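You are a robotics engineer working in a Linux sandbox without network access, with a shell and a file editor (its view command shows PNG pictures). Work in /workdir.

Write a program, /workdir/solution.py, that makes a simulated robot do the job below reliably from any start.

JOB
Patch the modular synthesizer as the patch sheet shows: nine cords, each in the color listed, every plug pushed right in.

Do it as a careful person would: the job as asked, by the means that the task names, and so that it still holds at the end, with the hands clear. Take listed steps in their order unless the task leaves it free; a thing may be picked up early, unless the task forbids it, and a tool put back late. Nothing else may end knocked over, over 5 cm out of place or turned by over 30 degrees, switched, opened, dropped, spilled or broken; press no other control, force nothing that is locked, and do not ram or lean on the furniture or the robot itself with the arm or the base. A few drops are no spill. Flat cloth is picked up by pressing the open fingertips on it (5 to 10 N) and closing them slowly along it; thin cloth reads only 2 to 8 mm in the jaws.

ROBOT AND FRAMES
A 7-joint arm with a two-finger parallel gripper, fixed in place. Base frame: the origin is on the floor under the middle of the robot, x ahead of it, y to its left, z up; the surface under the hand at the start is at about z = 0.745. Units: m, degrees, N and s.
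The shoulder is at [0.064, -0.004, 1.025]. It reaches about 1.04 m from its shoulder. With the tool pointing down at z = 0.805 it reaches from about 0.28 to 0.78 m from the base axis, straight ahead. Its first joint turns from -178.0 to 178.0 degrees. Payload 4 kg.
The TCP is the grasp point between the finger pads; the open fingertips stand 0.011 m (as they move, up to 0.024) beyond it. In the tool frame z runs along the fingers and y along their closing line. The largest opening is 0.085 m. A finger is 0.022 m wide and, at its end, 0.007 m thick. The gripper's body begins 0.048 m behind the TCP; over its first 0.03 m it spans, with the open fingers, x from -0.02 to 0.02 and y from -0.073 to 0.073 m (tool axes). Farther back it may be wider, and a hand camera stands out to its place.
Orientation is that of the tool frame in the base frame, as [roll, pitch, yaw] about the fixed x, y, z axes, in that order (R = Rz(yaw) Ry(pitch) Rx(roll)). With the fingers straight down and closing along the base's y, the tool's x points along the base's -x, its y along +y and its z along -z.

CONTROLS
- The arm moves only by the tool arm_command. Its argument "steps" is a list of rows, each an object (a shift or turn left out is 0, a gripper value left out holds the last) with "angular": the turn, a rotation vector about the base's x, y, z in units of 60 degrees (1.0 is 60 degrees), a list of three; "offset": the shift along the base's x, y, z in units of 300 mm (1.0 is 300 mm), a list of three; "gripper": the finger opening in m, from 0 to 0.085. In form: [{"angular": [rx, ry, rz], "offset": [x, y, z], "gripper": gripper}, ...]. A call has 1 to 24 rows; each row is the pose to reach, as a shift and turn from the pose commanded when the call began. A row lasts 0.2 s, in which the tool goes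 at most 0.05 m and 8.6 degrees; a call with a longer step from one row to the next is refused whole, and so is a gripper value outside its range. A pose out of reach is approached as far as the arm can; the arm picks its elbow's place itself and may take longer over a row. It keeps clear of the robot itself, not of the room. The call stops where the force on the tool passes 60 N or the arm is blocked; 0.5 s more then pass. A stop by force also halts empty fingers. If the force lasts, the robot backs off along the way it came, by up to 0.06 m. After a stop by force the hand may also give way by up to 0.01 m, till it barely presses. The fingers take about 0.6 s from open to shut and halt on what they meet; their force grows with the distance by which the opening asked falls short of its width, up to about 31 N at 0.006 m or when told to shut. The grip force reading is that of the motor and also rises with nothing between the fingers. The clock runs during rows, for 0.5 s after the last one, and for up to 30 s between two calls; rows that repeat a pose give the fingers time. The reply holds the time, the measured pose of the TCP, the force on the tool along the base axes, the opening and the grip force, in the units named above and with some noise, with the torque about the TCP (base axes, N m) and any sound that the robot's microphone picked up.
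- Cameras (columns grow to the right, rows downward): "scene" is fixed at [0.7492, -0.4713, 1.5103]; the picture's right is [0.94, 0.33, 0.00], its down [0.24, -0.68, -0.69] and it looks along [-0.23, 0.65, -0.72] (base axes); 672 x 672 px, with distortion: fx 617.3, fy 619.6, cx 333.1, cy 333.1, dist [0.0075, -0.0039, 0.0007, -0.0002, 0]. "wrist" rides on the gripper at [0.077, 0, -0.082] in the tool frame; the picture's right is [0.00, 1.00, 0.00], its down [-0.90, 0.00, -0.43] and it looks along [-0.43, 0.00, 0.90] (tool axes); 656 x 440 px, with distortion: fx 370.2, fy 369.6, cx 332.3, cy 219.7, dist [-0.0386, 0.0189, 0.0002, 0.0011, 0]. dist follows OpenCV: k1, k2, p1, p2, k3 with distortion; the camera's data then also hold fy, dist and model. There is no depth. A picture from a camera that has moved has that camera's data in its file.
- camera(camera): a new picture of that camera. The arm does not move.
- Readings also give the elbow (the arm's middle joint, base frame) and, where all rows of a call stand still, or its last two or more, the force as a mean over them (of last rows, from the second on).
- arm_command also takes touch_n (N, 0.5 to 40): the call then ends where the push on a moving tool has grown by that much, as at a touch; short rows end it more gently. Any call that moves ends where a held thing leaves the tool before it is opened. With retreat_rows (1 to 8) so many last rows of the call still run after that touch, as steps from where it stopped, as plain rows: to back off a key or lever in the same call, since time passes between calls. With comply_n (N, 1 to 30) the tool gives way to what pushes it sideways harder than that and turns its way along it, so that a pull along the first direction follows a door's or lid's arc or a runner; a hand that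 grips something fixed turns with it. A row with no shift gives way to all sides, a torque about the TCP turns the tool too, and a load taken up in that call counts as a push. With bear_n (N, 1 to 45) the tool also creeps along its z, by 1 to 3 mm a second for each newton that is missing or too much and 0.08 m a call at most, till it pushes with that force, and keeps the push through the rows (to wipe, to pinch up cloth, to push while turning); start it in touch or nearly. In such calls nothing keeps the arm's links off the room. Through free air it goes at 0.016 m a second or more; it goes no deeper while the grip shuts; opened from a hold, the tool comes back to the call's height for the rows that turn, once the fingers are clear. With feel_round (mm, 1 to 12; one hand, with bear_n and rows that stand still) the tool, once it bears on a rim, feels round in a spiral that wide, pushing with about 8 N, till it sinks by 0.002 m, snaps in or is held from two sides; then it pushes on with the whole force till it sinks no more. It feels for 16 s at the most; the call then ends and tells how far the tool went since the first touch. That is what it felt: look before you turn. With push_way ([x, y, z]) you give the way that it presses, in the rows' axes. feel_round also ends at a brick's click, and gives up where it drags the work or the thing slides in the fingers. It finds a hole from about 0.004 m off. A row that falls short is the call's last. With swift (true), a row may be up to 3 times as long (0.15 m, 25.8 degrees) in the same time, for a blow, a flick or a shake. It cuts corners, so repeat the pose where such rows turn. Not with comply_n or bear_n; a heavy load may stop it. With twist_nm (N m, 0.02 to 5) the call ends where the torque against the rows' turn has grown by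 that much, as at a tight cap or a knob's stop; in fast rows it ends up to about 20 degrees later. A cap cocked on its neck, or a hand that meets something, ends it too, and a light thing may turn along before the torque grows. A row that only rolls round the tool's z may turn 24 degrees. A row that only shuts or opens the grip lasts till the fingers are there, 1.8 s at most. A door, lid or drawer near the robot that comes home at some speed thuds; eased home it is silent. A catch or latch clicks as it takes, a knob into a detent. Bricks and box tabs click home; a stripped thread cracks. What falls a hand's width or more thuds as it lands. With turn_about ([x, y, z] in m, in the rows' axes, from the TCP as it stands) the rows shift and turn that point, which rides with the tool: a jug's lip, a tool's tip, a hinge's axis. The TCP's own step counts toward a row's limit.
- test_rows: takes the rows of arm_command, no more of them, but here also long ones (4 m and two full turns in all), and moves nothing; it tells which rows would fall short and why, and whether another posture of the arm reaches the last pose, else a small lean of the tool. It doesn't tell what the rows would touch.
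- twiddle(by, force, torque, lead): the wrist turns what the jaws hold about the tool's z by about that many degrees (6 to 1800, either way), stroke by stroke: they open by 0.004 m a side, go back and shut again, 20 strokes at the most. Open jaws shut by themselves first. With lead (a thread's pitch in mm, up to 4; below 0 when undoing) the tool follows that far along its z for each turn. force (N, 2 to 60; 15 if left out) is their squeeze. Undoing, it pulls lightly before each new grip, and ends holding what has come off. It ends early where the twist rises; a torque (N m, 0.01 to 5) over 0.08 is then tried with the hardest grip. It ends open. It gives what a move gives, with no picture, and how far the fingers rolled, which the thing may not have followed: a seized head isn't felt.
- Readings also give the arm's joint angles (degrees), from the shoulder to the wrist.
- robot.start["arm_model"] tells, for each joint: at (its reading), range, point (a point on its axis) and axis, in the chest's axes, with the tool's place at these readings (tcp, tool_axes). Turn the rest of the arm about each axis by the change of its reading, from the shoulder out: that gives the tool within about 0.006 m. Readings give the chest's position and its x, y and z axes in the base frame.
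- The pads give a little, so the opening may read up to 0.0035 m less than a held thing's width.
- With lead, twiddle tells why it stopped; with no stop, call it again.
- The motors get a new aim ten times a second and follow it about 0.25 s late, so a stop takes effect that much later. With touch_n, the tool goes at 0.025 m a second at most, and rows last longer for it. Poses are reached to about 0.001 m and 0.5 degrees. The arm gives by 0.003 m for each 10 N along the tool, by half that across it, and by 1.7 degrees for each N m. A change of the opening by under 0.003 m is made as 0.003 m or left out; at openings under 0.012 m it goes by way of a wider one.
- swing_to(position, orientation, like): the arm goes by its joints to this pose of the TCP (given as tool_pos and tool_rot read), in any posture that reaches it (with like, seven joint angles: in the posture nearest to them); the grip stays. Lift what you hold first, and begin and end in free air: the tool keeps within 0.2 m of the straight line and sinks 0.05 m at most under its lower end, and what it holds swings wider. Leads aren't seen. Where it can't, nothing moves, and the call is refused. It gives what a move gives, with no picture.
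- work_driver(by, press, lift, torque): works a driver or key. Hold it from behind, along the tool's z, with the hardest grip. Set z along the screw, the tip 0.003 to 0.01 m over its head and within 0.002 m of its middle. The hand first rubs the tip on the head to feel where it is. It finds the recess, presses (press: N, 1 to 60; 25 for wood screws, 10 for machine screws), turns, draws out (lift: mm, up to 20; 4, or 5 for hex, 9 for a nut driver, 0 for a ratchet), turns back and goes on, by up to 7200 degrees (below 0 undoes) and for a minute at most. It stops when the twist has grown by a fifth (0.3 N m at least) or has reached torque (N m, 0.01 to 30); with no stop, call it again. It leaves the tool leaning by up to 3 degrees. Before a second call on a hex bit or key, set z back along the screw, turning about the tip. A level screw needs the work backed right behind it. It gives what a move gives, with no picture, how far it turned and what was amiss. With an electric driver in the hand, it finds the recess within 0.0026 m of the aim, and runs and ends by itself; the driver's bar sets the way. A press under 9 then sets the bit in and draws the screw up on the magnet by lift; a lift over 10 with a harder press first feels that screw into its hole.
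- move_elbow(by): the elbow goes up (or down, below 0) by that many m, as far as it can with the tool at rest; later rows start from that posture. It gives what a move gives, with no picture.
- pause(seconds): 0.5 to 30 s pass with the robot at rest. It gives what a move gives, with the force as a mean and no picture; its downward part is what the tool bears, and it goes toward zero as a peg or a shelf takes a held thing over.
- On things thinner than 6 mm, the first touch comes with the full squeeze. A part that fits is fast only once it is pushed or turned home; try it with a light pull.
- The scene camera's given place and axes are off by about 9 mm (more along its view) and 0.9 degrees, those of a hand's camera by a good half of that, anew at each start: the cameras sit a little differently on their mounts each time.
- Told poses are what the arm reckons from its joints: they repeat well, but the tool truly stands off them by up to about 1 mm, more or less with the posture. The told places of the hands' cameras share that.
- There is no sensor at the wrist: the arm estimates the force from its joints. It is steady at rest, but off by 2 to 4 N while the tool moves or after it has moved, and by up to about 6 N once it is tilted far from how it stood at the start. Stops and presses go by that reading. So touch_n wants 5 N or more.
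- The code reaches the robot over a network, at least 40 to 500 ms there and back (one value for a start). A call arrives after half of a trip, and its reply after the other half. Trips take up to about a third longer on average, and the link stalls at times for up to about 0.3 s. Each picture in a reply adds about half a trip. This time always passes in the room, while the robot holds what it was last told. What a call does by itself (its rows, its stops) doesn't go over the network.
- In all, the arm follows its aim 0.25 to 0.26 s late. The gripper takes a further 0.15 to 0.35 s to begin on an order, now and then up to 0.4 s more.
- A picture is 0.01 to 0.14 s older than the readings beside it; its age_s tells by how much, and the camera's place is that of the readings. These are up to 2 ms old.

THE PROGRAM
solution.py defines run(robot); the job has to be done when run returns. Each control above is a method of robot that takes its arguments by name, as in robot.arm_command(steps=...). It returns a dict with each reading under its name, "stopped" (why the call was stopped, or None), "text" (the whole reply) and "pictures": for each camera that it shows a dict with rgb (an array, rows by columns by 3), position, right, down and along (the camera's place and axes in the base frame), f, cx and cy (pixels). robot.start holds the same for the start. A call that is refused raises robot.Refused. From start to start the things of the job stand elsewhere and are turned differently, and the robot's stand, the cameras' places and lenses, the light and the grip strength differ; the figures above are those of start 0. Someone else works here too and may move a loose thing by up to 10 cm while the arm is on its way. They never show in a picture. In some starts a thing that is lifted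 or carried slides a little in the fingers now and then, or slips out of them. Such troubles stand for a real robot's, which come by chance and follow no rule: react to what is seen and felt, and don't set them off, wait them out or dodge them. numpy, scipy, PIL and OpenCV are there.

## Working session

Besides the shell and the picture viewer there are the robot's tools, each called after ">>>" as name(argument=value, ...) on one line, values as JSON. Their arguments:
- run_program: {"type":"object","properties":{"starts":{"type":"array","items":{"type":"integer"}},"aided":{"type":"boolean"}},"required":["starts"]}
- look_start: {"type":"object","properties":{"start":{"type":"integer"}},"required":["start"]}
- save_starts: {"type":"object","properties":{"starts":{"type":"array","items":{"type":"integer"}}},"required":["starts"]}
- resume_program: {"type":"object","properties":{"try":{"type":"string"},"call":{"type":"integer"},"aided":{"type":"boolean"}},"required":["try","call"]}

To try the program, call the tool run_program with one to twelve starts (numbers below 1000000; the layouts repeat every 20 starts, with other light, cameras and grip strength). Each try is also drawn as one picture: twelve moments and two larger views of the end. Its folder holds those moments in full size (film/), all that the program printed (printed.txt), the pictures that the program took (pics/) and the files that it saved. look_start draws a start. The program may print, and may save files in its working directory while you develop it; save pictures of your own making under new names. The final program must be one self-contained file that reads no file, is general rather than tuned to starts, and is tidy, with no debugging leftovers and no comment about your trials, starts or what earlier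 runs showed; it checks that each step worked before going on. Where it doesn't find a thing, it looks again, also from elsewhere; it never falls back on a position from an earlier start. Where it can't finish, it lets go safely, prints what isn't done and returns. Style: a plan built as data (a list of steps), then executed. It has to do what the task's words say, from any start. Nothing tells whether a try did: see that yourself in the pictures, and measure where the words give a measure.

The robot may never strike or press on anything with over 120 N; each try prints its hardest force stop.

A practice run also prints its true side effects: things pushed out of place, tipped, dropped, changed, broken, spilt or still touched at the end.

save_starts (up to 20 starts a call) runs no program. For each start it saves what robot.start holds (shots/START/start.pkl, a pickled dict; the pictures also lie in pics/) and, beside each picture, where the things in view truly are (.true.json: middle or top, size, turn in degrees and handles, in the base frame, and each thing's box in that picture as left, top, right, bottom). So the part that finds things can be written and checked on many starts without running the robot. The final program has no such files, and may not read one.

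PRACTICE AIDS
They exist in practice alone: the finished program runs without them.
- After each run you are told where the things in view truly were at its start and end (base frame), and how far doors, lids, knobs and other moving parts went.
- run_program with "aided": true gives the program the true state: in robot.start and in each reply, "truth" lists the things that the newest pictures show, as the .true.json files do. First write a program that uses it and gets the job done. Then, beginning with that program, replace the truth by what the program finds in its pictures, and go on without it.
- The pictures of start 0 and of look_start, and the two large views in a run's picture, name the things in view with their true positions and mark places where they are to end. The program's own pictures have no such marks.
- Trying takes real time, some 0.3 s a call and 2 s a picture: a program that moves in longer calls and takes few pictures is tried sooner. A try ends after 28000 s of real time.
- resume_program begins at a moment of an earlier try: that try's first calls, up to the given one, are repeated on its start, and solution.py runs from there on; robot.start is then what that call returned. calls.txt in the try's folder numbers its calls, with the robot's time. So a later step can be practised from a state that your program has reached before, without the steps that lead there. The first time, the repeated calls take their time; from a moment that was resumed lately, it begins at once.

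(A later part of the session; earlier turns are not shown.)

```bash
cd /workdir; ls; ls src dev runs | head -100; wc -l src/*.py dev/*.py
```

```text
dev
pics
runs
shots
solution.py
src
start0
v
dev:
L.py
e1.py
e2.py
e3.py
e4.py
e5.py
e6.py
e7.py
e8.py
fit1.py
hand0.py
hand1.py
ikid.py
lib0.py
lib1.py
m.py
mont.py
panel0.py
t1.py
t10.py
t11.py
t2.py
t3.py
t4.py
t5.py
t6.py
t7.py
t8.py
t9.py
t_panel.py

runs:
002_start2
003_start2
004_start2
005_start14
005_start2
005_start6
005_start8
006_start2
007_start0
007_start1
007_start10
007_start13
007_start14
007_start16
007_start17
007_start18
007_start3
007_start6
007_start8
007_start9
008_start0
008_start14
008_start3
009_start0
009_start14
010_start14

src:
a_head.py
b_view.py
c_plugs.py
d_arm.py
  230 src/a_head.py
  283 src/b_view.py
  163 src/c_plugs.py
  180 src/d_arm.py
   43 dev/L.py
   19 dev/e1.py
   25 dev/e2.py
   16 dev/e3.py
   13 dev/e4.py
   20 dev/e5.py
   63 dev/e6.py
   79 dev/e7.py
    9 dev/e8.py
   61 dev/fit1.py
   22 dev/hand0.py
   27 dev/hand1.py
   20 dev/ikid.py
   47 dev/lib0.py
   82 dev/lib1.py
   18 dev/m.py
   14 dev/mont.py
   30 dev/panel0.py
    9 dev/t1.py
    5 dev/t10.py
   18 dev/t11.py
   18 dev/t2.py
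   14 dev/t3.py
   51 dev/t4.py
   51 dev/t5.py
    8 dev/t6.py
   15 dev/t7.py
   10 dev/t8.py
   17 dev/t9.py
    9 dev/t_panel.py
 1689 total
```

```bash
cd /workdir; cat src/a_head.py src/b_view.py
```

```text
"""Patch the modular synthesizer as its patch sheet shows.

A plug is taken from the table with the hand leaning over its cord, turned upright and pushed into its jack.
Places on the synthesizer are given in the panel frame: x along the panel to the right, y to its back, z up,
with the origin on the panel in the middle of the upper row of jacks. Poses are 4 x 4 matrices.
"""
import itertools
from dataclasses import dataclass
import os, pickle, time  #DBG

import cv2
import numpy as np
from scipy.spatial.transform import Rotation

cv2.setNumThreads(1)

# ---------------------------------------------------------------- the job

PATCH_SHEET = [
    ("yellow", "CLOCK: BEAT", "STEPS: CLOCK"),
    ("yellow", "CLOCK: BAR", "WOBBLE: RESET"),
    ("yellow", "STEPS: GATE", "SHAPE: GATE"),
    ("blue", "STEPS: PITCH", "TONE: PITCH"),
    ("blue", "WOBBLE: SINE", "FILTER: SWEEP"),
    ("blue", "SHAPE: OUT", "LEVEL: GAIN"),
    ("red", "TONE: RAMP", "FILTER: IN"),
    ("red", "FILTER: OUT", "LEVEL: IN"),
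    ("red", "LEVEL: OUT", "MAIN: IN"),
]
COLOURS = ("yellow", "blue", "red")

# Module, its upper jacks from left to right, its lower jack. Light and dark modules alternate.
MODULES = [
    ("CLOCK", ["BEAT"], "BAR"),
    ("STEPS", ["CLOCK", "GATE"], "PITCH"),
    ("WOBBLE", ["RESET", "SINE"], "SQUARE"),
    ("TONE", ["PITCH", "RAMP"], "PULSE"),
    ("SHAPE", ["GATE"], "OUT"),
    ("FILTER", ["IN", "SWEEP"], "OUT"),
    ("LEVEL", ["IN", "GAIN"], "OUT"),
    ("MAIN", ["IN"], "PHONES"),
]
MODULE_WIDTH = 0.054
MODULE_X = (np.arange(len(MODULES)) - 3.5) * MODULE_WIDTH
PANEL_FRONT, PANEL_BACK = -0.0623, 0.0663
LOWER_ROW, KNOB_ROW = -0.0381, 0.0275
RING_RADIUS = 0.0065
CASE_HEIGHT = 0.0508
CASE_LOW, CASE_HIGH = np.array([-0.236, -0.070, -0.06]), np.array([0.236, 0.074, 0.0])
TABLE_Z = 0.745


def list_jacks():
    jacks = {}
    for x, (module, upper, lower) in zip(MODULE_X, MODULES):
        for k, name in enumerate(upper):
            shift = (k - (len(upper) - 1) / 2) * MODULE_WIDTH / 2
            jacks[f"{module}: {name}"] = np.array([x + shift, 0.0, 0.0])
        jacks[f"{module}: {lower}"] = np.array([x, LOWER_ROW, 0.0])
    return jacks


JACKS = list_jacks()

# A plug: the pin stands out of the barrel's front face, the strain relief follows behind the barrel.
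PIN, BARREL, RELIEF = 0.0143, 0.024, 0.010
BARREL_RADIUS, CORD_RADIUS, CORD_LENGTH = 0.0045, 0.002, 0.28

# The hand, in the tool frame, with the fingers nearly shut.
FINGER_END, FINGER_HALF_WIDTH = 0.0244, 0.011
PINCH = np.array([0.0, 0.0, 0.02])

X, Y, UP = np.eye(3)


class Trouble(Exception):
    """A step did not work."""


def log(*a):  #DBG
    with open("log.txt", "a") as f:  #DBG
        print(*[np.round(x, 4) if isinstance(x, (np.ndarray, float)) else x for x in a], file=f)  #DBG


# ---------------------------------------------------------------- geometry

def unit(v):
    v = np.asarray(v, float)
    return v / np.maximum(np.linalg.norm(v, axis=-1, keepdims=True), 1e-12)


def norm(v):
    return np.linalg.norm(v, axis=-1)


def rotation(vector):
    return Rotation.from_rotvec(vector).as_matrix()


def rotation_vector(matrix):
    return Rotation.from_matrix(matrix).as_rotvec()


def about(axis, degrees):
    return rotation(unit(axis) * np.radians(degrees))


def angle_between(a, b):
    return np.degrees(np.arccos(np.clip(np.sum(unit(a) * unit(b), -1), -1, 1)))


def level(v):
    return unit(v * np.array([1.0, 1.0, 0.0]))


def axes(z, x):
    """The rotation with this z axis whose x axis is nearest to the given one."""
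    z = unit(z)
    x = unit(x - (x @ z) * z)
    return np.column_stack([x, np.cross(z, x), z])


def pose(place, turn=np.eye(3), point=np.zeros(3)):
    """The pose with this rotation that puts its own `point` at `place`."""
    matrix = np.eye(4)
    matrix[:3, :3] = turn
    matrix[:3, 3] = place - turn @ point
    return matrix


def apply(frame, points):
    return points @ frame[:3, :3].T + frame[:3, 3]


def inverse(frame):
    return pose(np.zeros(3), frame[:3, :3].T, frame[:3, 3])


def shifted(frame, by):
    return pose(frame[:3, 3] + by, frame[:3, :3])


def small_pose(six):
    return pose(six[:3], rotation(six[3:]))


def between(a, b, fractions):
    """Poses on the way from a to b, along which the pinch point goes straight."""
    f = np.asarray(fractions, float)[:, None]
    turns = rotation(f * rotation_vector(b[:3, :3] @ a[:3, :3].T)) @ a[:3, :3]
    way = np.tile(np.eye(4), (len(f), 1, 1))
    way[:, :3, :3] = turns
    way[:, :3, 3] = (1 - f) * apply(a, PINCH) + f * apply(b, PINCH) - turns @ PINCH
    return way


def path_through(poses, step=0.04, turn=7.5):
    """Rows through the given poses, after the first, at most `step` m and `turn` degrees apart."""
    rows = []
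    for a, b in zip(poses, poses[1:]):
        angle = norm(rotation_vector(b[:3, :3] @ a[:3, :3].T))
        length = norm(apply(b, PINCH) - apply(a, PINCH)) + angle * norm(PINCH)
        count = max(1, int(np.ceil(max(length / step, np.degrees(angle) / turn))))
        rows.extend(between(a, b, np.arange(1, count + 1) / count))
    return np.array(rows)


def block(xs, ys, zs):
    return np.array(list(itertools.product(xs, ys, zs)), float)


def robust_fit(misfit, x, step, scales):
    """Gauss-Newton steps that give little weight to errors beyond each of the scales in turn."""
    for scale in scales:
        error = misfit(x)
        slope = np.column_stack([(misfit(x + d) - misfit(x - d)) / (2 * step) for d in np.eye(len(x)) * step])
        weight = 1 / np.sqrt(1 + (error / scale) ** 2)
        x = x + np.clip(np.linalg.lstsq(slope * weight[:, None], -error * weight, rcond=None)[0], -3, 3)
    return x


# ---------------------------------------------------------------- the shape of the hand

def finger_end(gap):
    """How far the fingertips stand beyond the TCP; they swing on links."""
    return np.sqrt(0.0575 ** 2 - (gap / 2 - 0.0055) ** 2) - 0.0331


def hand_parts(gap):
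    """The hand as blocks of eight corners each, in the tool frame; the fingers and their links come first."""
    y, z = gap / 2, finger_end(gap)
    knuckle = 0.063 + 0.12 * gap

    def link(half, inner, outer, heights):
        return np.array([[x, sides[k], heights[k]] for x in (-half, half) for sides in (inner, outer) for k in (0, 1)])

    finger = [
        block((-0.011, 0.011), (y, y + 0.007), (z - 0.0375, z)),
        link(0.008, (y + 0.007, y + 0.007), (y + 0.011, y + 0.0135), (z - 0.004, z - 0.018)),
        block((-0.008, 0.008), (y + 0.007, y + 0.0135), (z - 0.0375, z - 0.018)),
        link(0.0195, (y + 0.004, 0.01), (y + 0.031, knuckle), (z - 0.038, -0.056)),
    ]
    camera = block((-0.013, 0.013), (-0.013, 0.013), (-0.036, 0.0)) @ about(Y, -25.5).T + [0.077, 0, -0.082]
    body = [
        block((-0.02, 0.02), (-knuckle, knuckle), (-0.08, -0.048)),
        block((-0.027, 0.027), (-0.04, 0.04), (-0.3, -0.07)),
        block((-0.04, 0.04), (-0.027, 0.027), (-0.3, -0.07)),
        block((-0.058, -0.03), (-0.017, 0.017), (-0.12, -0.07)),
        block((0.03, 0.075), (-0.047, 0.047), (-0.165, -0.125)),
        camera,
    ]
    return finger + [part * [1, -1, 1] for part in finger] + body


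def hand_points(gap):
    """Points all over the hand, closest together on the fingers."""
    points = []
    for index, part in enumerate(hand_parts(gap)):
        corners = part.reshape(2, 2, 2, 3)
        spacing = 0.005 if index % 4 < 3 and index < 8 else 0.009 if index < 9 or index > 12 else 0.016
        edges = (corners[1, 0, 0], corners[0, 1, 1] - corners[0, 0, 1] + corners[0, 0, 0], corners[0, 0, 1])
        steps = [np.linspace(0, 1, int(np.ceil(norm(edge - corners[0, 0, 0]) / spacing)) + 1) for edge in edges]
        weights = [np.column_stack([1 - f, f]) for f in steps]
        grid = np.einsum("ai,bj,ck,ijkd->abcd", *weights, corners)
        skin = np.ones(grid.shape[:3], bool)
        skin[1:-1, 1:-1, 1:-1] = False
        points.append(grid[skin])
    return np.concatenate(points)


# ---------------------------------------------------------------- pictures

def sample(image, pixels):
    """Bilinear values of an image at pixel places of any shape."""
    flat = np.asarray(pixels, np.float32).reshape(-1, 2)
    padded = np.zeros((len(flat) // 256 * 256 + 256, 2), np.float32)
    padded[:len(flat)] = flat
    values = cv2.remap(image, padded.reshape(-1, 256, 2), None, cv2.INTER_LINEAR, borderMode=cv2.BORDER_REPLICATE)
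    return values.reshape(-1)[:len(flat)].reshape(np.shape(pixels)[:-1])


def disc(radius):
    return cv2.getStructuringElement(cv2.MORPH_ELLIPSE, (2 * radius + 1, 2 * radius + 1))


class View:
    """A picture with its camera."""

    def __init__(self, picture, gap=None):
        self.rgb = picture["rgb"]
        self.focal = np.array([picture["f"], picture.get("fy", picture["f"])], float)
        self.centre = np.array([picture["cx"], picture["cy"]], float)
        self.distortion = np.array(picture.get("dist", np.zeros(5)), float)
        turn = Rotation.from_matrix(np.column_stack([picture[k] for k in ("right", "down", "along")])).as_matrix()
        self.told = self.camera = pose(np.array(picture["position"], float), turn)
        self.grey = cv2.cvtColor(self.rgb, cv2.COLOR_RGB2GRAY).astype(np.float32)
        self.gap, self.tool = gap, None
        self.hand = np.zeros(self.grey.shape, np.float32)
        self._masks, self._fields = None, {}

    def mount_on_hand(self, told_mount, correction):
        """Place a hand camera's view by the camera's true seat, and mark what the fingers hide."""
        self.camera = self.told @ small_pose(correction)
        self.tool = self.told @ inverse(told_mount)
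        self.hand = np.zeros(self.grey.shape, np.float32)
        for part in hand_parts(self.gap)[:9]:
            hull = cv2.convexHull(self.project(apply(self.tool, part)).astype(np.float32))
            cv2.fillConvexPoly(self.hand, np.round(hull).astype(np.int32), 1.0)
        return self

    @property
    def place(self):
        return self.camera[:3, 3]

    def project(self, points, camera=None):
        camera = self.camera if camera is None else camera
        local = (points - camera[:3, 3]) @ camera[:3, :3]
        depth = np.maximum(local[..., 2], 1e-4)
        x, y = np.clip(local[..., 0] / depth, -4, 4), np.clip(local[..., 1] / depth, -4, 4)
        k1, k2, p1, p2, k3 = self.distortion
        r = np.minimum(x * x + y * y, 2.0)
        radial = 1 + r * (k1 + r * (k2 + r * k3))
        bent = np.stack([x * radial + 2 * p1 * x * y + p2 * (r + 2 * x * x),
                         y * radial + p1 * (r + 2 * y * y) + 2 * p2 * x * y], -1)
        return bent * self.focal + self.centre

    def rays(self, pixels):
        """Directions through pixels, scaled to unit depth."""
        matrix = np.array([[self.focal[0], 0, self.centre[0]], [0, self.focal[1], self.centre[1]], [0, 0, 1]])
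        flat = cv2.undistortPoints(np.asarray(pixels, float).reshape(-1, 1, 2), matrix, self.distortion)[:, 0]
        return np.column_stack([flat, np.ones(len(flat))]) @ self.camera[:3, :3].T

    def pixel_size(self, points):
        """Metres per pixel at these points."""
        return np.maximum((points - self.place) @ self.camera[:3, 2], 1e-4) / self.focal[0]

    def shows(self, pixels, margin=2):
        """Which pixel places lie in the picture and are not behind the hand."""
        height, width = self.grey.shape
        inside = np.all((pixels >= margin) & (pixels <= np.array([width, height]) - 1 - margin), -1)
        return inside & (sample(self.hand, pixels) < 0.5)

    @property
    def masks(self):
        if self._masks is None:
            self._masks = colour_masks(self.rgb)
        return self._masks

    @property
    def cords(self):
        return self.masks["yellow"] | self.masks["blue"] | self.masks["red"]

    def field(self, colour):
        """Signed distance in pixels to the outline of a colour, positive inside; other cords may cross it."""
        if colour not in self._fields:
            mask = self.masks[colour]
            mask = mask | (cv2.morphologyEx(mask, cv2.MORPH_CLOSE, disc(7)) & cv2.dilate(self.cords & ~mask, disc(1)))
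            inner = cv2.distanceTransform(mask, cv2.DIST_L2, cv2.DIST_MASK_PRECISE)
            outer = cv2.distanceTransform(1 - mask, cv2.DIST_L2, cv2.DIST_MASK_PRECISE)
            signed = np.where(mask > 0, inner - 0.5, 0.5 - np.minimum(outer, 200)).astype(np.float32)
            self._fields[colour] = cv2.GaussianBlur(signed, (0, 0), 0.6)
        return self._fields[colour]


def colour_masks(rgb):
    """Where a picture shows the yellow, blue and red of the cords."""
    hue, saturation, value = cv2.split(cv2.cvtColor(cv2.GaussianBlur(rgb.astype(np.float32), (0, 0), 0.6), cv2.COLOR_RGB2HSV))
    chroma = saturation * value
    masks = {
        "yellow": (hue > 36) & (hue < 70) & (saturation > 0.55) & (chroma > 22),
        "blue": (hue > 205) & (hue < 240) & (saturation > 0.42) & (chroma > 22),
        "red": ((hue < 13) | (hue > 345)) & (saturation > 0.55) & (chroma > 25),
    }
    return {name: cv2.morphologyEx(mask.astype(np.uint8), cv2.MORPH_CLOSE, disc(1)) for name, mask in masks.items()}


# ---------------------------------------------------------------- finding the panel

def panel_edges():
    """Points on the printed edges of the panel, their normals from dark to light, and which are straight."""
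    points, normals = [], []
    half = MODULE_WIDTH / 2 - 0.0003
    for x in MODULE_X[::2]:
        for side in (-1, 1):
            for y in np.linspace(PANEL_FRONT + 0.004, PANEL_BACK - 0.004, 25):
                points.append([x + side * half, y, 0])
                normals.append(-side * X)
        for y, normal in ((PANEL_FRONT, Y), (PANEL_BACK, -Y)):
            for shift in np.linspace(-0.016, 0.016, 9):
                points.append([x + shift, y, 0])
                normals.append(normal)
    straight = len(points)
    for jack in JACKS.values():
        light = np.floor(jack[0] / MODULE_WIDTH) % 2 == 0
        for angle in np.linspace(0, 2 * np.pi, 16, endpoint=False):
            out = np.array([np.cos(angle), np.sin(angle), 0])
            points.append(jack * [1, 1, 0] + RING_RADIUS * out)
            normals.append(out if light else -out)
    return np.array(points), np.array(normals), np.arange(len(points)) < straight


EDGE_POINTS, EDGE_NORMALS, EDGE_STRAIGHT = panel_edges()


def panel_pose(four):
    return pose(four[:3], rotation(UP * four[3]))


def panel_numbers(panel):
    return np.append(panel[:3, 3], np.arctan2(panel[1, 0], panel[0, 0]))


def guess_panels(view, height):
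    """Likely poses of the panel, from its stripes in a picture laid flat at the panel's height."""
    cell, reach, half = 0.005, 220, 46
    xs = np.arange(-reach, reach + 1) * cell
    grid = np.stack([*np.meshgrid(xs, xs), np.full((len(xs), len(xs)), height)], -1)
    pixels = view.project(grid)
    flat = cv2.GaussianBlur(np.log(sample(view.grey, pixels) + 15), (0, 0), 1)
    flat = np.tanh((flat - cv2.GaussianBlur(flat, (0, 0), 8)) / 0.25) * view.shows(pixels)
    local = grid[reach - half:reach + half + 1, reach - half:reach + half + 1]
    places = grid[half:-half, half:-half]
    found = []
    for yaw in np.radians(np.arange(-180, 180, 2.0)):
        turn = rotation(UP * yaw)
        x, y = local @ turn[:, 0], local @ turn[:, 1]
        inside = (np.abs(x) < 4 * MODULE_WIDTH) & (y > PANEL_FRONT) & (y < PANEL_BACK)
        stripes = np.where(np.floor(x / MODULE_WIDTH) % 2 == 0, 1, -1) * inside / inside.sum()
        match = cv2.matchTemplate(flat.astype(np.float32), stripes.astype(np.float32), cv2.TM_CCORR)
        match[places @ turn[:, 1] < 0.15] = -1
        best = np.unravel_index(match.argmax(), match.shape)
        found.append((match[best], np.append(places[best], yaw)))
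    guesses = []
    for score, four in sorted(found, key=lambda item: -item[0]):
        if score > 0.2 and all(norm(four[:2] - other[:2]) > 0.04 for other in guesses):
            guesses.append(four)
    return [panel_pose(four) for four in guesses[:3]]


@dataclass
class Edges:
    """Points in space that were matched to edges in a picture."""
    points: np.ndarray
    pixels: np.ndarray
    normals: np.ndarray
    sought: int

    def misfit(self, view, frame, camera):
        return np.sum((view.project(apply(frame, self.points), camera) - self.pixels) * self.normals, 1)


def match_edges(view, frame, points, tangents, normals, reach, on_hand=False):
    """Find edges that go from dark to light along their normals, within `reach` of where they are expected."""
    offsets = np.linspace(-reach, reach, 25)
    pixels = view.project(apply(frame, points[:, None] + offsets[:, None] * normals[:, None]))
    free = (on_hand | view.shows(pixels).all(1)) & (sample(view.cords.astype(np.float32), pixels).max(1) < 0.3)
    profile = sample(view.grey, pixels) + 10
    slope = np.gradient(cv2.GaussianBlur(profile, (5, 1), 1), axis=1)
    peak = np.clip(slope.argmax(1), 2, len(offsets) - 3)
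    rows = np.arange(len(points))
    before, at, after = (slope[rows, peak + k] for k in (-1, 0, 1))
    fine = np.clip(0.5 * (after - before) / np.maximum(2 * at - before - after, 1e-6), -1, 1)
    rise = profile[rows, np.minimum(peak + 5, 24)] / profile[rows, np.maximum(peak - 5, 0)]
    good = free & (rise > 1.25) & (at >= slope.max(1))
    found = pixels[rows, peak] + fine[:, None] * (pixels[rows, peak + 1] - pixels[rows, peak - 1]) / 2
    across = unit((view.project(apply(frame, points + 1e-3 * tangents)) - pixels[:, 12])[:, ::-1] * [1, -1])
    return Edges(points[good], found[good], across[good], free.sum())


def match_panel(view, panel, reach):
    use = EDGE_STRAIGHT | (reach < 0.0035)
    return match_edges(view, panel, EDGE_POINTS[use], np.cross(UP, EDGE_NORMALS[use]), EDGE_NORMALS[use], reach)


def fit_panel(views, panel, reaches):
    """Fit the panel's pose to views; also gives the share of its visible edges that agree."""
    first = numbers = panel_numbers(panel)

    def misfit(x):
        return np.concatenate([edges.misfit(view, panel_pose(x), view.camera) for view, edges in zip(views, matches)])

    for reach in reaches:
        matches = [match_panel(view, panel_pose(numbers), reach) for view in views]
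        if sum(len(edges.points) for edges in matches) < 30:
            return panel, 0.0
        numbers = robust_fit(lambda x: np.append(misfit(x), np.tile((x - first) * [2, 2, 40, 0.5], 8)),
                             numbers, 1e-5, max(0.4, reach * 300) * np.array([4, 2, 1, 1]))
    return panel_pose(numbers), np.sum(np.abs(misfit(numbers)) < 0.9) / sum(edges.sought for edges in matches)


def find_panel(view, guesses=None):
    """The best fit of the panel to one view, and its share of agreeing edges; the stripes repeat, so neighbours are tried."""
    guesses = guess_panels(view, TABLE_Z + CASE_HEIGHT) if guesses is None else guesses
    fits = [fit_panel([view], shifted(guess, guess[:3, 0] * 2 * MODULE_WIDTH * k), (0.012, 0.006, 0.003))
            for guess in guesses for k in (0, -1, 1)]
    return max(fits, key=lambda fit: fit[1], default=(None, 0.0))


# ---------------------------------------------------------------- the hand camera's seat

def finger_edges(gap):
    """Points on the outline of the fingertips as the hand camera sees it, their tangents and outward normals."""
    near, far, inner, end = 0.0087, -0.0108, gap / 2 + 0.0001, finger_end(gap)
    edges = []
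    for side in (1, -1):
        edges += [([near, side * (inner + k), end], Y, unit(X + UP)) for k in np.linspace(0.0015, 0.0055, 6)]
        edges += [([near, side * (inner + 0.0071), end - k], UP, side * Y) for k in np.linspace(0.001, 0.004, 3)]
        edges += [([k, side * inner, end], X, -side * Y) for k in np.linspace(-0.009, 0.007, 6)]
        edges += [([far, side * inner, end - k], UP, -side * Y) for k in np.linspace(0.002, 0.012, 4)]
    return [np.array(column, float) for column in zip(*edges)]


def search_seat(views, told_mount, correction):
    """The shift of the hand camera with which the fingers best cover their place in the pictures."""
    shifts = block(np.linspace(-0.016, 0.016, 27), np.linspace(-0.016, 0.016, 27), np.linspace(-0.034, 0.034, 29))
    seat = told_mount @ small_pose(np.append(np.zeros(3), correction[3:]))
    scores = 0.0
    for view in views:
        points, _, normals = finger_edges(view.gap)
        light = np.log(cv2.GaussianBlur(view.grey, (0, 0), 1.5) + 10)
        places = points - (shifts @ told_mount[:3, :3].T)[:, None]
        outside, inside = (sample(light, view.project(places + k * normals, seat)) for k in (0.001, -0.001))
        scores = scores + np.clip(outside - inside, -0.3, 0.5).sum(1)
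    return shifts[scores.argmax()]


def calibrate(views, panel, told_mount):
    """The panel's pose and the hand camera's correction, from the panel's print and the fingers' outline."""
    first = numbers = np.append(panel_numbers(panel), np.zeros(6))

    def misfit(x):
        correction = small_pose(x[4:])
        parts = [0.5 * edges.misfit(view, panel_pose(x), view.told @ correction) for view, edges in zip(views, printed)]
        parts += [edges.misfit(view, np.eye(4), told_mount @ correction) for view, edges in zip(views, fingers)]
        return np.concatenate(parts + [np.tile((x - first) * ([1, 1, 5, 0.2] + [5] * 3 + [4] * 3), 8)])

    for panel_reach, finger_reach in ((0.012, 0), (0.006, 0), (0.003, 0), (0.003, 0.002), (0.0015, 0.001)):
        for view in views:
            view.mount_on_hand(told_mount, numbers[4:])
        printed, fingers = [match_panel(view, panel_pose(numbers), panel_reach) for view in views], []
        if finger_reach > 0.001:
            numbers = np.concatenate([numbers[:4], search_seat(views[:3], told_mount, numbers[4:]), numbers[7:]])
        if finger_reach:
            fingers = [match_edges(view.mount_on_hand(told_mount, numbers[4:]), view.tool, *finger_edges(view.gap), finger_reach, True)
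                       for view in views]
        numbers = robust_fit(misfit, numbers, 1e-5, max(0.4, panel_reach * 150) * np.array([16, 4, 2, 1, 1]))
    for view in views:
        view.mount_on_hand(told_mount, numbers[4:])
    agreeing = [np.mean(np.abs(edges.misfit(view, view.tool, view.camera)) < 1) * len(edges.points) / max(edges.sought, 1)
                for view, edges in zip(views, fingers) if len(edges.points)]
    return panel_pose(numbers), numbers[4:], np.median(agreeing or [0])
```

```bash
cd /workdir; cat src/c_plugs.py src/d_arm.py
```

```text
# ---------------------------------------------------------------- finding plugs

@dataclass
class Plug:
    colour: str
    front: np.ndarray    # middle of the barrel's front face
    axis: np.ndarray     # from the cord to the pin
    misfit: float = 0.0  # of its outline in the pictures, in metres

    def at(self, along):
        return self.front + np.multiply.outer(along, self.axis)

    @property
    def middle(self):
        return self.at(-BARREL / 2)

    def moved(self, frame):
        return Plug(self.colour, apply(frame, self.front), frame[:3, :3] @ self.axis, self.misfit)


def outline_table():
    """Points of a plug's coloured outline: place along it, radius, angle from its side toward its front."""
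    half = [(s, BARREL_RADIUS, 0) for s in np.linspace(-0.023, -0.002, 7)]
    half += [(-0.027, 0.0036, 0), (-0.03, 0.0032, 0), (-0.033, 0.0027, 0)]
    half += [(0, BARREL_RADIUS, angle) for angle in (20, 40, 55, 70, 84)]
    return np.array(half + [(s, radius, 180 - angle) for s, radius, angle in half])


OUTLINE = outline_table()


def outline(front, axis, eye):
    """Points in space on the outline of plugs as seen from `eye`; works on arrays of plugs."""
    sight = unit(eye - front + axis * BARREL / 2)
    side = unit(np.cross(axis, sight))
    forward = np.cross(side, axis) * np.where(np.sum(axis * sight, -1, keepdims=True) < 0, 1, -1)
    along, radius, angle = (OUTLINE[:, k, None] for k in range(3))
    return (front[..., None, :] + along * axis[..., None, :]
            + radius * (np.cos(np.radians(angle)) * side[..., None, :] + np.sin(np.radians(angle)) * forward[..., None, :]))


def colour_depth(view, colour, points):
    """How far, in metres, points appear inside a colour, and which of them the view shows."""
    pixels = view.project(points)
    return sample(view.field(colour), pixels) * view.pixel_size(points), view.shows(pixels)


def plug_misfit(views, colour, front, axis):
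    """Mean distance of plugs' outlines from the outline of their colour, over the views that show them."""
    total, count = 0.0, 0.0
    spine = front[..., None, :] + np.array([-0.004, -0.012, -0.021, -0.03, -0.039])[:, None] * axis[..., None, :]
    for view in views:
        depth, shown = colour_depth(view, colour, outline(front, axis, view.place))
        inner, _ = colour_depth(view, colour, spine)
        error = np.minimum(np.abs(depth), 0.002).mean(-1) + np.clip(0.0005 - inner, 0, 0.002).mean(-1)
        seen = shown.mean(-1) > 0.9
        total, count = total + error * seen, count + seen
    return np.where(count > 0, total / np.maximum(count, 1), 1.0), count


def fit_plug(views, plug, height=None):
    """Fit a plug to the views that show it; with `height`, it is taken to lie at about that height."""
    views = [view for view in views if view.shows(view.project(outline(plug.front, plug.axis, view.place))).mean() > 0.9]
    across = axes(plug.axis, np.roll(plug.axis, 1) * [1, -1, 1] + 1e-3)[:, :2]

    def unpack(x):
        axis = unit(plug.axis + across @ x[3:] / 20)
        return plug.middle + x[:3] / 1000 + axis * BARREL / 2, axis

    def misfit(x):
        front, axis = unpack(x)
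        parts = [colour_depth(view, plug.colour, outline(front, axis, view.place))[0] * 1000 for view in views]
        if height is not None:
            parts.append(np.tile([(front[2] - axis[2] * BARREL / 2 - height) * 200, axis[2] * 100], 3))
        return np.concatenate(parts + [x * 0.03])

    x = robust_fit(misfit, np.zeros(5), 0.1, (0.8, 0.5, 0.3, 0.3, 0.3, 0.3))
    front, axis = unpack(x)
    return Plug(plug.colour, front, axis, float(plug_misfit(views, plug.colour, front, axis)[0]))


def sphere_directions(count):
    k = np.arange(count) + 0.5
    z, angle = 1 - 2 * k / count, np.pi * (1 + 5 ** 0.5) * k
    return np.column_stack([np.sqrt(1 - z * z) * np.cos(angle), np.sqrt(1 - z * z) * np.sin(angle), z])


def ridge_pixels(view, colour):
    """Pixels along the middle of a colour's patches, and the half width there."""
    field = view.field(colour)
    rows, columns = np.nonzero((field > 1.0) & (field > cv2.dilate(field, disc(1)) - 0.3))
    return np.column_stack([columns, rows]).astype(float), field[rows, columns]


def best_plugs(views, colour, seeds, scores, directions, limit, height=None, views_needed=1):
    """Plugs that fit at the seed points, the best first."""
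    plugs = []
    shifts = np.linspace(-0.01, 0.01, 7)[:, None, None] + BARREL / 2
    for _ in range(16):
        if not len(seeds):
            break
        near = norm(seeds - seeds[scores.argmax()]) < 0.012
        weights = np.exp((scores[near] - scores.max()) / 0.0003)
        centre = weights @ seeds[near] / weights.sum()
        fronts = (centre + shifts * directions).reshape(-1, 3)
        tried = np.tile(directions, (len(shifts), 1))
        errors, count = plug_misfit(views, colour, fronts, tried)
        errors[count < views_needed] = 1
        first = errors.argmin()
        second = np.where(tried @ tried[first] < 0.5, errors, 1).argmin()
        fits = [fit_plug(views, Plug(colour, fronts[k], tried[k]), height) for k in (first, second) if errors[k] < 0.0016]
        plug = min(fits, key=lambda fit: fit.misfit, default=None)
        if plug is not None and plug.misfit < limit:
            plugs.append(plug)
            near |= norm(seeds[:, None] - plug.at(np.linspace(-0.03, 0, 7))).min(1) < 0.006
        seeds, scores = seeds[~near], scores[~near]
    return distinct(plugs)


def distinct(plugs):
    kept = []
    for plug in sorted(plugs, key=lambda plug: plug.misfit):
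        spine = plug.at(np.linspace(-BARREL, 0, 6))
        if all(other.colour != plug.colour or norm(spine - other.middle).min() > 0.007 for other in kept):
            kept.append(plug)
    return kept


def lying_plugs(view, colour, table):
    """Plugs of a colour that lie on the table, from one view."""
    pixels, half_width = ridge_pixels(view, colour)
    if not len(pixels):
        return []
    rays = view.rays(pixels)
    height = table + BARREL_RADIUS
    points = view.place + rays * ((height - view.place[2]) / np.minimum(rays[:, 2], -0.05))[:, None]
    radius = half_width * view.pixel_size(points)
    thick = (radius > 0.0031) & (radius < 0.007) & (rays[:, 2] < -0.3)
    angles = np.radians(np.arange(0, 360, 10))
    directions = np.column_stack([np.cos(angles), np.sin(angles), 0 * angles])
    return best_plugs([view], colour, points[thick], -np.abs(radius[thick] - 0.0045), directions, 0.0007, height)


def plugs_in_space(views, colour, wanted):
    """Plugs of a colour in any attitude, from views taken from several places; `wanted` limits the search."""
    seeds = []
    for view in views:
        pixels, half_width = ridge_pixels(view, colour)
        if len(pixels):
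            depths = np.outer(view.focal[0] * BARREL_RADIUS / half_width, np.linspace(0.72, 1.3, 40))
            points = (view.place + view.rays(pixels)[:, None] * depths[..., None]).reshape(-1, 3)
            seeds.append(points[wanted(points)])
    seeds = np.concatenate(seeds or [np.zeros((0, 3))])
    if not len(seeds):
        return []
    depths, shown = map(np.array, zip(*(colour_depth(view, colour, seeds) for view in views)))
    thick = shown & (depths > 0.003)
    good = (thick.sum(0) >= 2) & (thick.sum(0) >= shown.sum(0) - 1)
    scores = np.where(thick, np.minimum(depths, 0.0045) - 0.0025, 0).sum(0)
    plugs = best_plugs(views, colour, seeds[good], scores[good], sphere_directions(220), 0.0008, views_needed=2)
    return [plug for plug in plugs if wanted(plug.middle[None])[0]]


# ---------------------------------------------------------------- the arm

class Kinematics:
    """The arm's joints, for many postures at once."""

    def __init__(self, start):
        model, chest = start["arm_model"], np.array(start["chest position"])
        self.zero, self.range = np.radians(model["at"]), np.radians(model["range"])
        self.points, self.axes = np.array(model["point"]) + chest, unit(model["axis"])
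        self.tool = pose(np.array(model["tcp"]) + chest, Rotation.from_matrix(np.array(model["tool_axes"]).T).as_matrix())
        self.cross = np.array([np.cross(np.eye(3), axis) for axis in self.axes])
        self.shoulder = self.points[1]

    def forward(self, joints):
        """Tool places, tool rotations, Jacobians and the joints' places."""
        turn, shift = np.tile(np.eye(3), (len(joints), 1, 1)), np.zeros((len(joints), 3))
        points, directions = [], []
        for angle, point, axis, cross in zip((joints - self.zero).T, self.points, self.axes, self.cross):
            points.append(turn @ point + shift)
            directions.append(turn @ axis)
            turn = turn @ (np.eye(3) + np.sin(angle)[:, None, None] * cross + (1 - np.cos(angle))[:, None, None] * (cross @ cross))
            shift = points[-1] - turn @ point
        place = turn @ self.tool[:3, 3] + shift
        points, directions = np.stack(points, 1), np.stack(directions, 1)
        jacobian = np.concatenate([np.cross(directions, place[:, None] - points), 0.3 * directions], 2).transpose(0, 2, 1)
        return place, turn @ self.tool[:3, :3], jacobian, points

    def step(self, joints, goals, wish=None):
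        """One least-motion step toward the goal poses: new joints, error before it, the elbow's height."""
        place, turn, jacobian, points = self.forward(joints)
        error = np.concatenate([goals[:, :3, 3] - place, 0.3 * rotation_vector(goals[:, :3, :3] @ turn.transpose(0, 2, 1))], 1)
        solver = jacobian.transpose(0, 2, 1) @ np.linalg.inv(jacobian @ jacobian.transpose(0, 2, 1) + 2e-5 * np.eye(6))
        change = (solver @ error[..., None])[..., 0]
        if wish is not None:
            change += wish - (solver @ jacobian @ wish[..., None])[..., 0]
        change *= np.minimum(1, 0.35 / np.maximum(np.abs(change).max(1, keepdims=True), 1e-9))
        return joints + change, norm(error), points[:, 3, 2]

    def margin(self, joints):
        """Degrees to the nearest end of a joint's range; the elbow's ends count as a little farther off."""
        room = np.minimum(joints - self.range[:, 0], self.range[:, 1] - joints)
        room[..., 3] = np.minimum(2 * (self.range[3, 1] - joints[..., 3]), joints[..., 3] - np.radians(12))
        return np.degrees(room.min(-1))

    def postures(self, goals):
        """For each pose the plainest posture, elbow up, and its margin, which is negative out of reach."""
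        goals = np.repeat(np.asarray(goals), 4, 0)
        wrist = goals[:, :3, 3] - 0.31 * goals[:, :3, 2] - self.shoulder
        bearing = np.arctan2(wrist[:, 1], wrist[:, 0])
        joints = np.tile([[0, 0.5, 0, 1.5, 0, q6, q7] for q6 in (1.1, -0.9) for q7 in (1.0, -1.0)], (len(goals) // 4, 1))
        joints[:, 0] = bearing
        for k in range(45):
            wish = np.maximum(self.range[:, 0] + 0.25 - joints, 0) - np.maximum(joints - self.range[:, 1] + 0.25, 0)
            wish[:, 2] -= 0.4 * joints[:, 2]
            joints, error, _ = self.step(joints, goals, wish * (k < 38))
            joints[:, ::2] = (joints[:, ::2] + np.pi) % (2 * np.pi) - np.pi
            joints[:, 1::2] = np.clip(joints[:, 1::2], self.range[1::2, 0], self.range[1::2, 1])
        margin = np.where(error < 0.002, self.margin(joints), -1 - 100 * error)
        cost = np.abs(joints[:, 2::2]) @ [1, 0.5, 0.2] + 0.2 * np.maximum(12 - margin, 0) + 10 * (margin < 0)
        best = np.arange(0, len(goals), 4) + cost.reshape(-1, 4).argmin(1)
        return joints[best], margin[best]

    def track(self, joints, paths):
        """What the arm makes of rows: last joints, least margin and lowest elbow, for several paths."""
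        joints = np.broadcast_to(joints, (len(paths), 7)).copy()
        margin, elbow = np.full(len(paths), 90.0), np.full(len(paths), 9.0)
        for k in range(max(map(len, paths))):
            goals = np.array([path[min(k, len(path) - 1)] for path in paths])
            for _ in range(3):
                joints, error, height = self.step(joints, goals)
            margin = np.minimum(margin, np.where(error < 0.003, self.margin(joints), -1))
            elbow = np.minimum(elbow, height)
        return joints, margin, elbow


class Arm:
    """The robot's controls, in terms of poses."""

    def __init__(self, robot):
        self.robot = robot
        start = robot.start
        if "arm_model" not in start:  #DBG
            start = pickle.load(open(f"/workdir/shots/{int(os.getcwd().split('start')[-1].split('_')[0]) % 20}/start.pkl", "rb"))  #DBG
        self.kinematics = Kinematics(start)
        self.note(robot.start)
        self.aim = self.pose
        self.mounts, self.correction = [], np.zeros(6)
        self.calls, self.began = 0, time.time()  #DBG

    def note(self, reply):
        """Take in a reply's readings; tells whether the move was done in full."""
        self.reply = reply  #DBG
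        self.pose = pose(np.array(reply["tool_pos"]), Rotation.from_euler("xyz", reply["tool_rot"], degrees=True).as_matrix())
        self.joints = np.radians(reply["joint angles"])
        self.gap = reply["finger_gap"]
        self.force = np.array(reply["wrist_force"])
        return not reply["stopped"] and "out of reach" not in reply["text"]

    def say(self, tag, goal=None):  #DBG
        self.calls += 1; r = self.reply  #DBG
        skip = ('time', 'tool_pos', 'tool_rot', 'wrist_force', 'ft_torque', 'finger_gap', 'gripper_force', 'joint angles', 'elbow', 'chest position', 'chest axes', "joints allow a turn about the tool's z of", 'mean force')  #DBG
        extra = [l for l in r['text'].split('\n') if l.split(':')[0] not in skip]  #DBG
        err = '' if goal is None else np.round((self.pose[:3, 3] - goal[:3, 3]) * 1e3, 1)  #DBG
        log(f"    #{self.calls} {tag} t={r['time']} w={time.time() - self.began:.0f}", r['tool_pos'], err, 'F', r['wrist_force'], r['finger_gap'], np.round(r['joint angles']).astype(int), *extra)  #DBG

    def follow(self, rows, grip=None, **options):
        """Go through the rows; tells whether all were reached."""
        for first in range(0, len(rows), 24):
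            part = rows[first:first + 24]
            steps = [{"offset": ((row[:3, 3] - self.aim[:3, 3]) / 0.3).tolist(),
                      "angular": (np.degrees(rotation_vector(row[:3, :3] @ self.aim[:3, :3].T)) / 60).tolist()} for row in part]
            if grip is not None:
                steps[0]["gripper"] = float(grip)
            done = self.note(self.robot.arm_command(steps=steps, **options))
            self.say(f"rows{len(steps)}", part[-1])  #DBG
            self.aim = part[-1] if done else self.pose
            if not done:
                return False
        return True

    def move(self, *poses, step=0.04, turn=7.5, rest=0, grip=None, **options):
        rows = path_through([self.aim, *poses], step, turn)
        return self.follow(np.concatenate([rows] + [rows[-1:]] * rest), grip, **options)

    def shift(self, by, **options):
        return self.move(shifted(self.aim, by), **options)

    def grip(self, gap):
        self.follow([self.aim], gap)

    def swing(self, goal, joints):
        try:
            done = self.note(self.robot.swing_to(
                position=goal[:3, 3].tolist(), orientation=Rotation.from_matrix(goal[:3, :3]).as_euler("xyz", degrees=True).tolist(),
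                like=np.degrees(joints).tolist()))
        except self.robot.Refused as e:  #DBG
            log("swing refused", e); self.calls += 1  #DBG
            return False  #DBG
        except self.robot.Refused:
            return False
        self.say("swing", goal)  #DBG
        self.aim = self.pose
        return done

    @property
    def told_mount(self):
        """The hand camera's pose in the tool frame, as the robot tells it."""
        mean = np.mean(self.mounts, 0)
        return pose(mean[:3, 3], Rotation.from_matrix(mean[:3, :3]).as_matrix())

    def view_of(self, picture):
        view = View(picture, self.gap)
        if not self.correction.any():
            self.mounts.append(inverse(self.pose) @ view.told)
        return view.mount_on_hand(self.told_mount, self.correction)

    def look(self, pressing=False):
        """A view from the hand. It tells the tool's pose best, so later moves count from it unless the hand presses."""
        picture = self.robot.camera(camera="wrist")["pictures"]["wrist"]
        view = self.view_of(picture)
        self.calls += 1; view.n = self.calls; log(f"    #{self.calls} look", np.round((view.tool[:3, 3] - self.aim[:3, 3]) * 1e3, 1), np.degrees(rotation_vector(view.tool[:3, :3] @ self.aim[:3, :3].T)).round(1))  #DBG
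        os.makedirs("d", exist_ok=True); cv2.imwrite(f"d/{self.calls:04d}.png", view.rgb[:, :, ::-1]); pickle.dump(dict(pic={k: v for k, v in picture.items() if k != "rgb"}, gap=self.gap, pose=self.pose, mount=self.told_mount, corr=self.correction), open(f"d/{self.calls:04d}.pkl", "wb"))  #DBG
        self.pose = view.tool
        if not pressing:
            self.aim = view.tool
        return view

    def scene(self):
        view = View(self.robot.camera(camera="scene")["pictures"]["scene"])
        self.calls += 1; log(f"    #{self.calls} scene"); os.makedirs("d", exist_ok=True); cv2.imwrite(f"d/{self.calls:04d}s.png", view.rgb[:, :, ::-1])  #DBG
        return view


CAMERA_MOUNT = pose(np.array([0.077, 0, -0.081]), axes([-0.43, 0, 0.903], Y))


def viewpoint(target, distance, heading, lean):
    """The tool pose whose camera looks at the target, leaning by `lean` degrees along the heading."""
    sight = about(np.cross(heading, UP), lean) @ -UP
    return pose(target - distance * sight, axes(sight, np.cross(heading, UP))) @ inverse(CAMERA_MOUNT)
```

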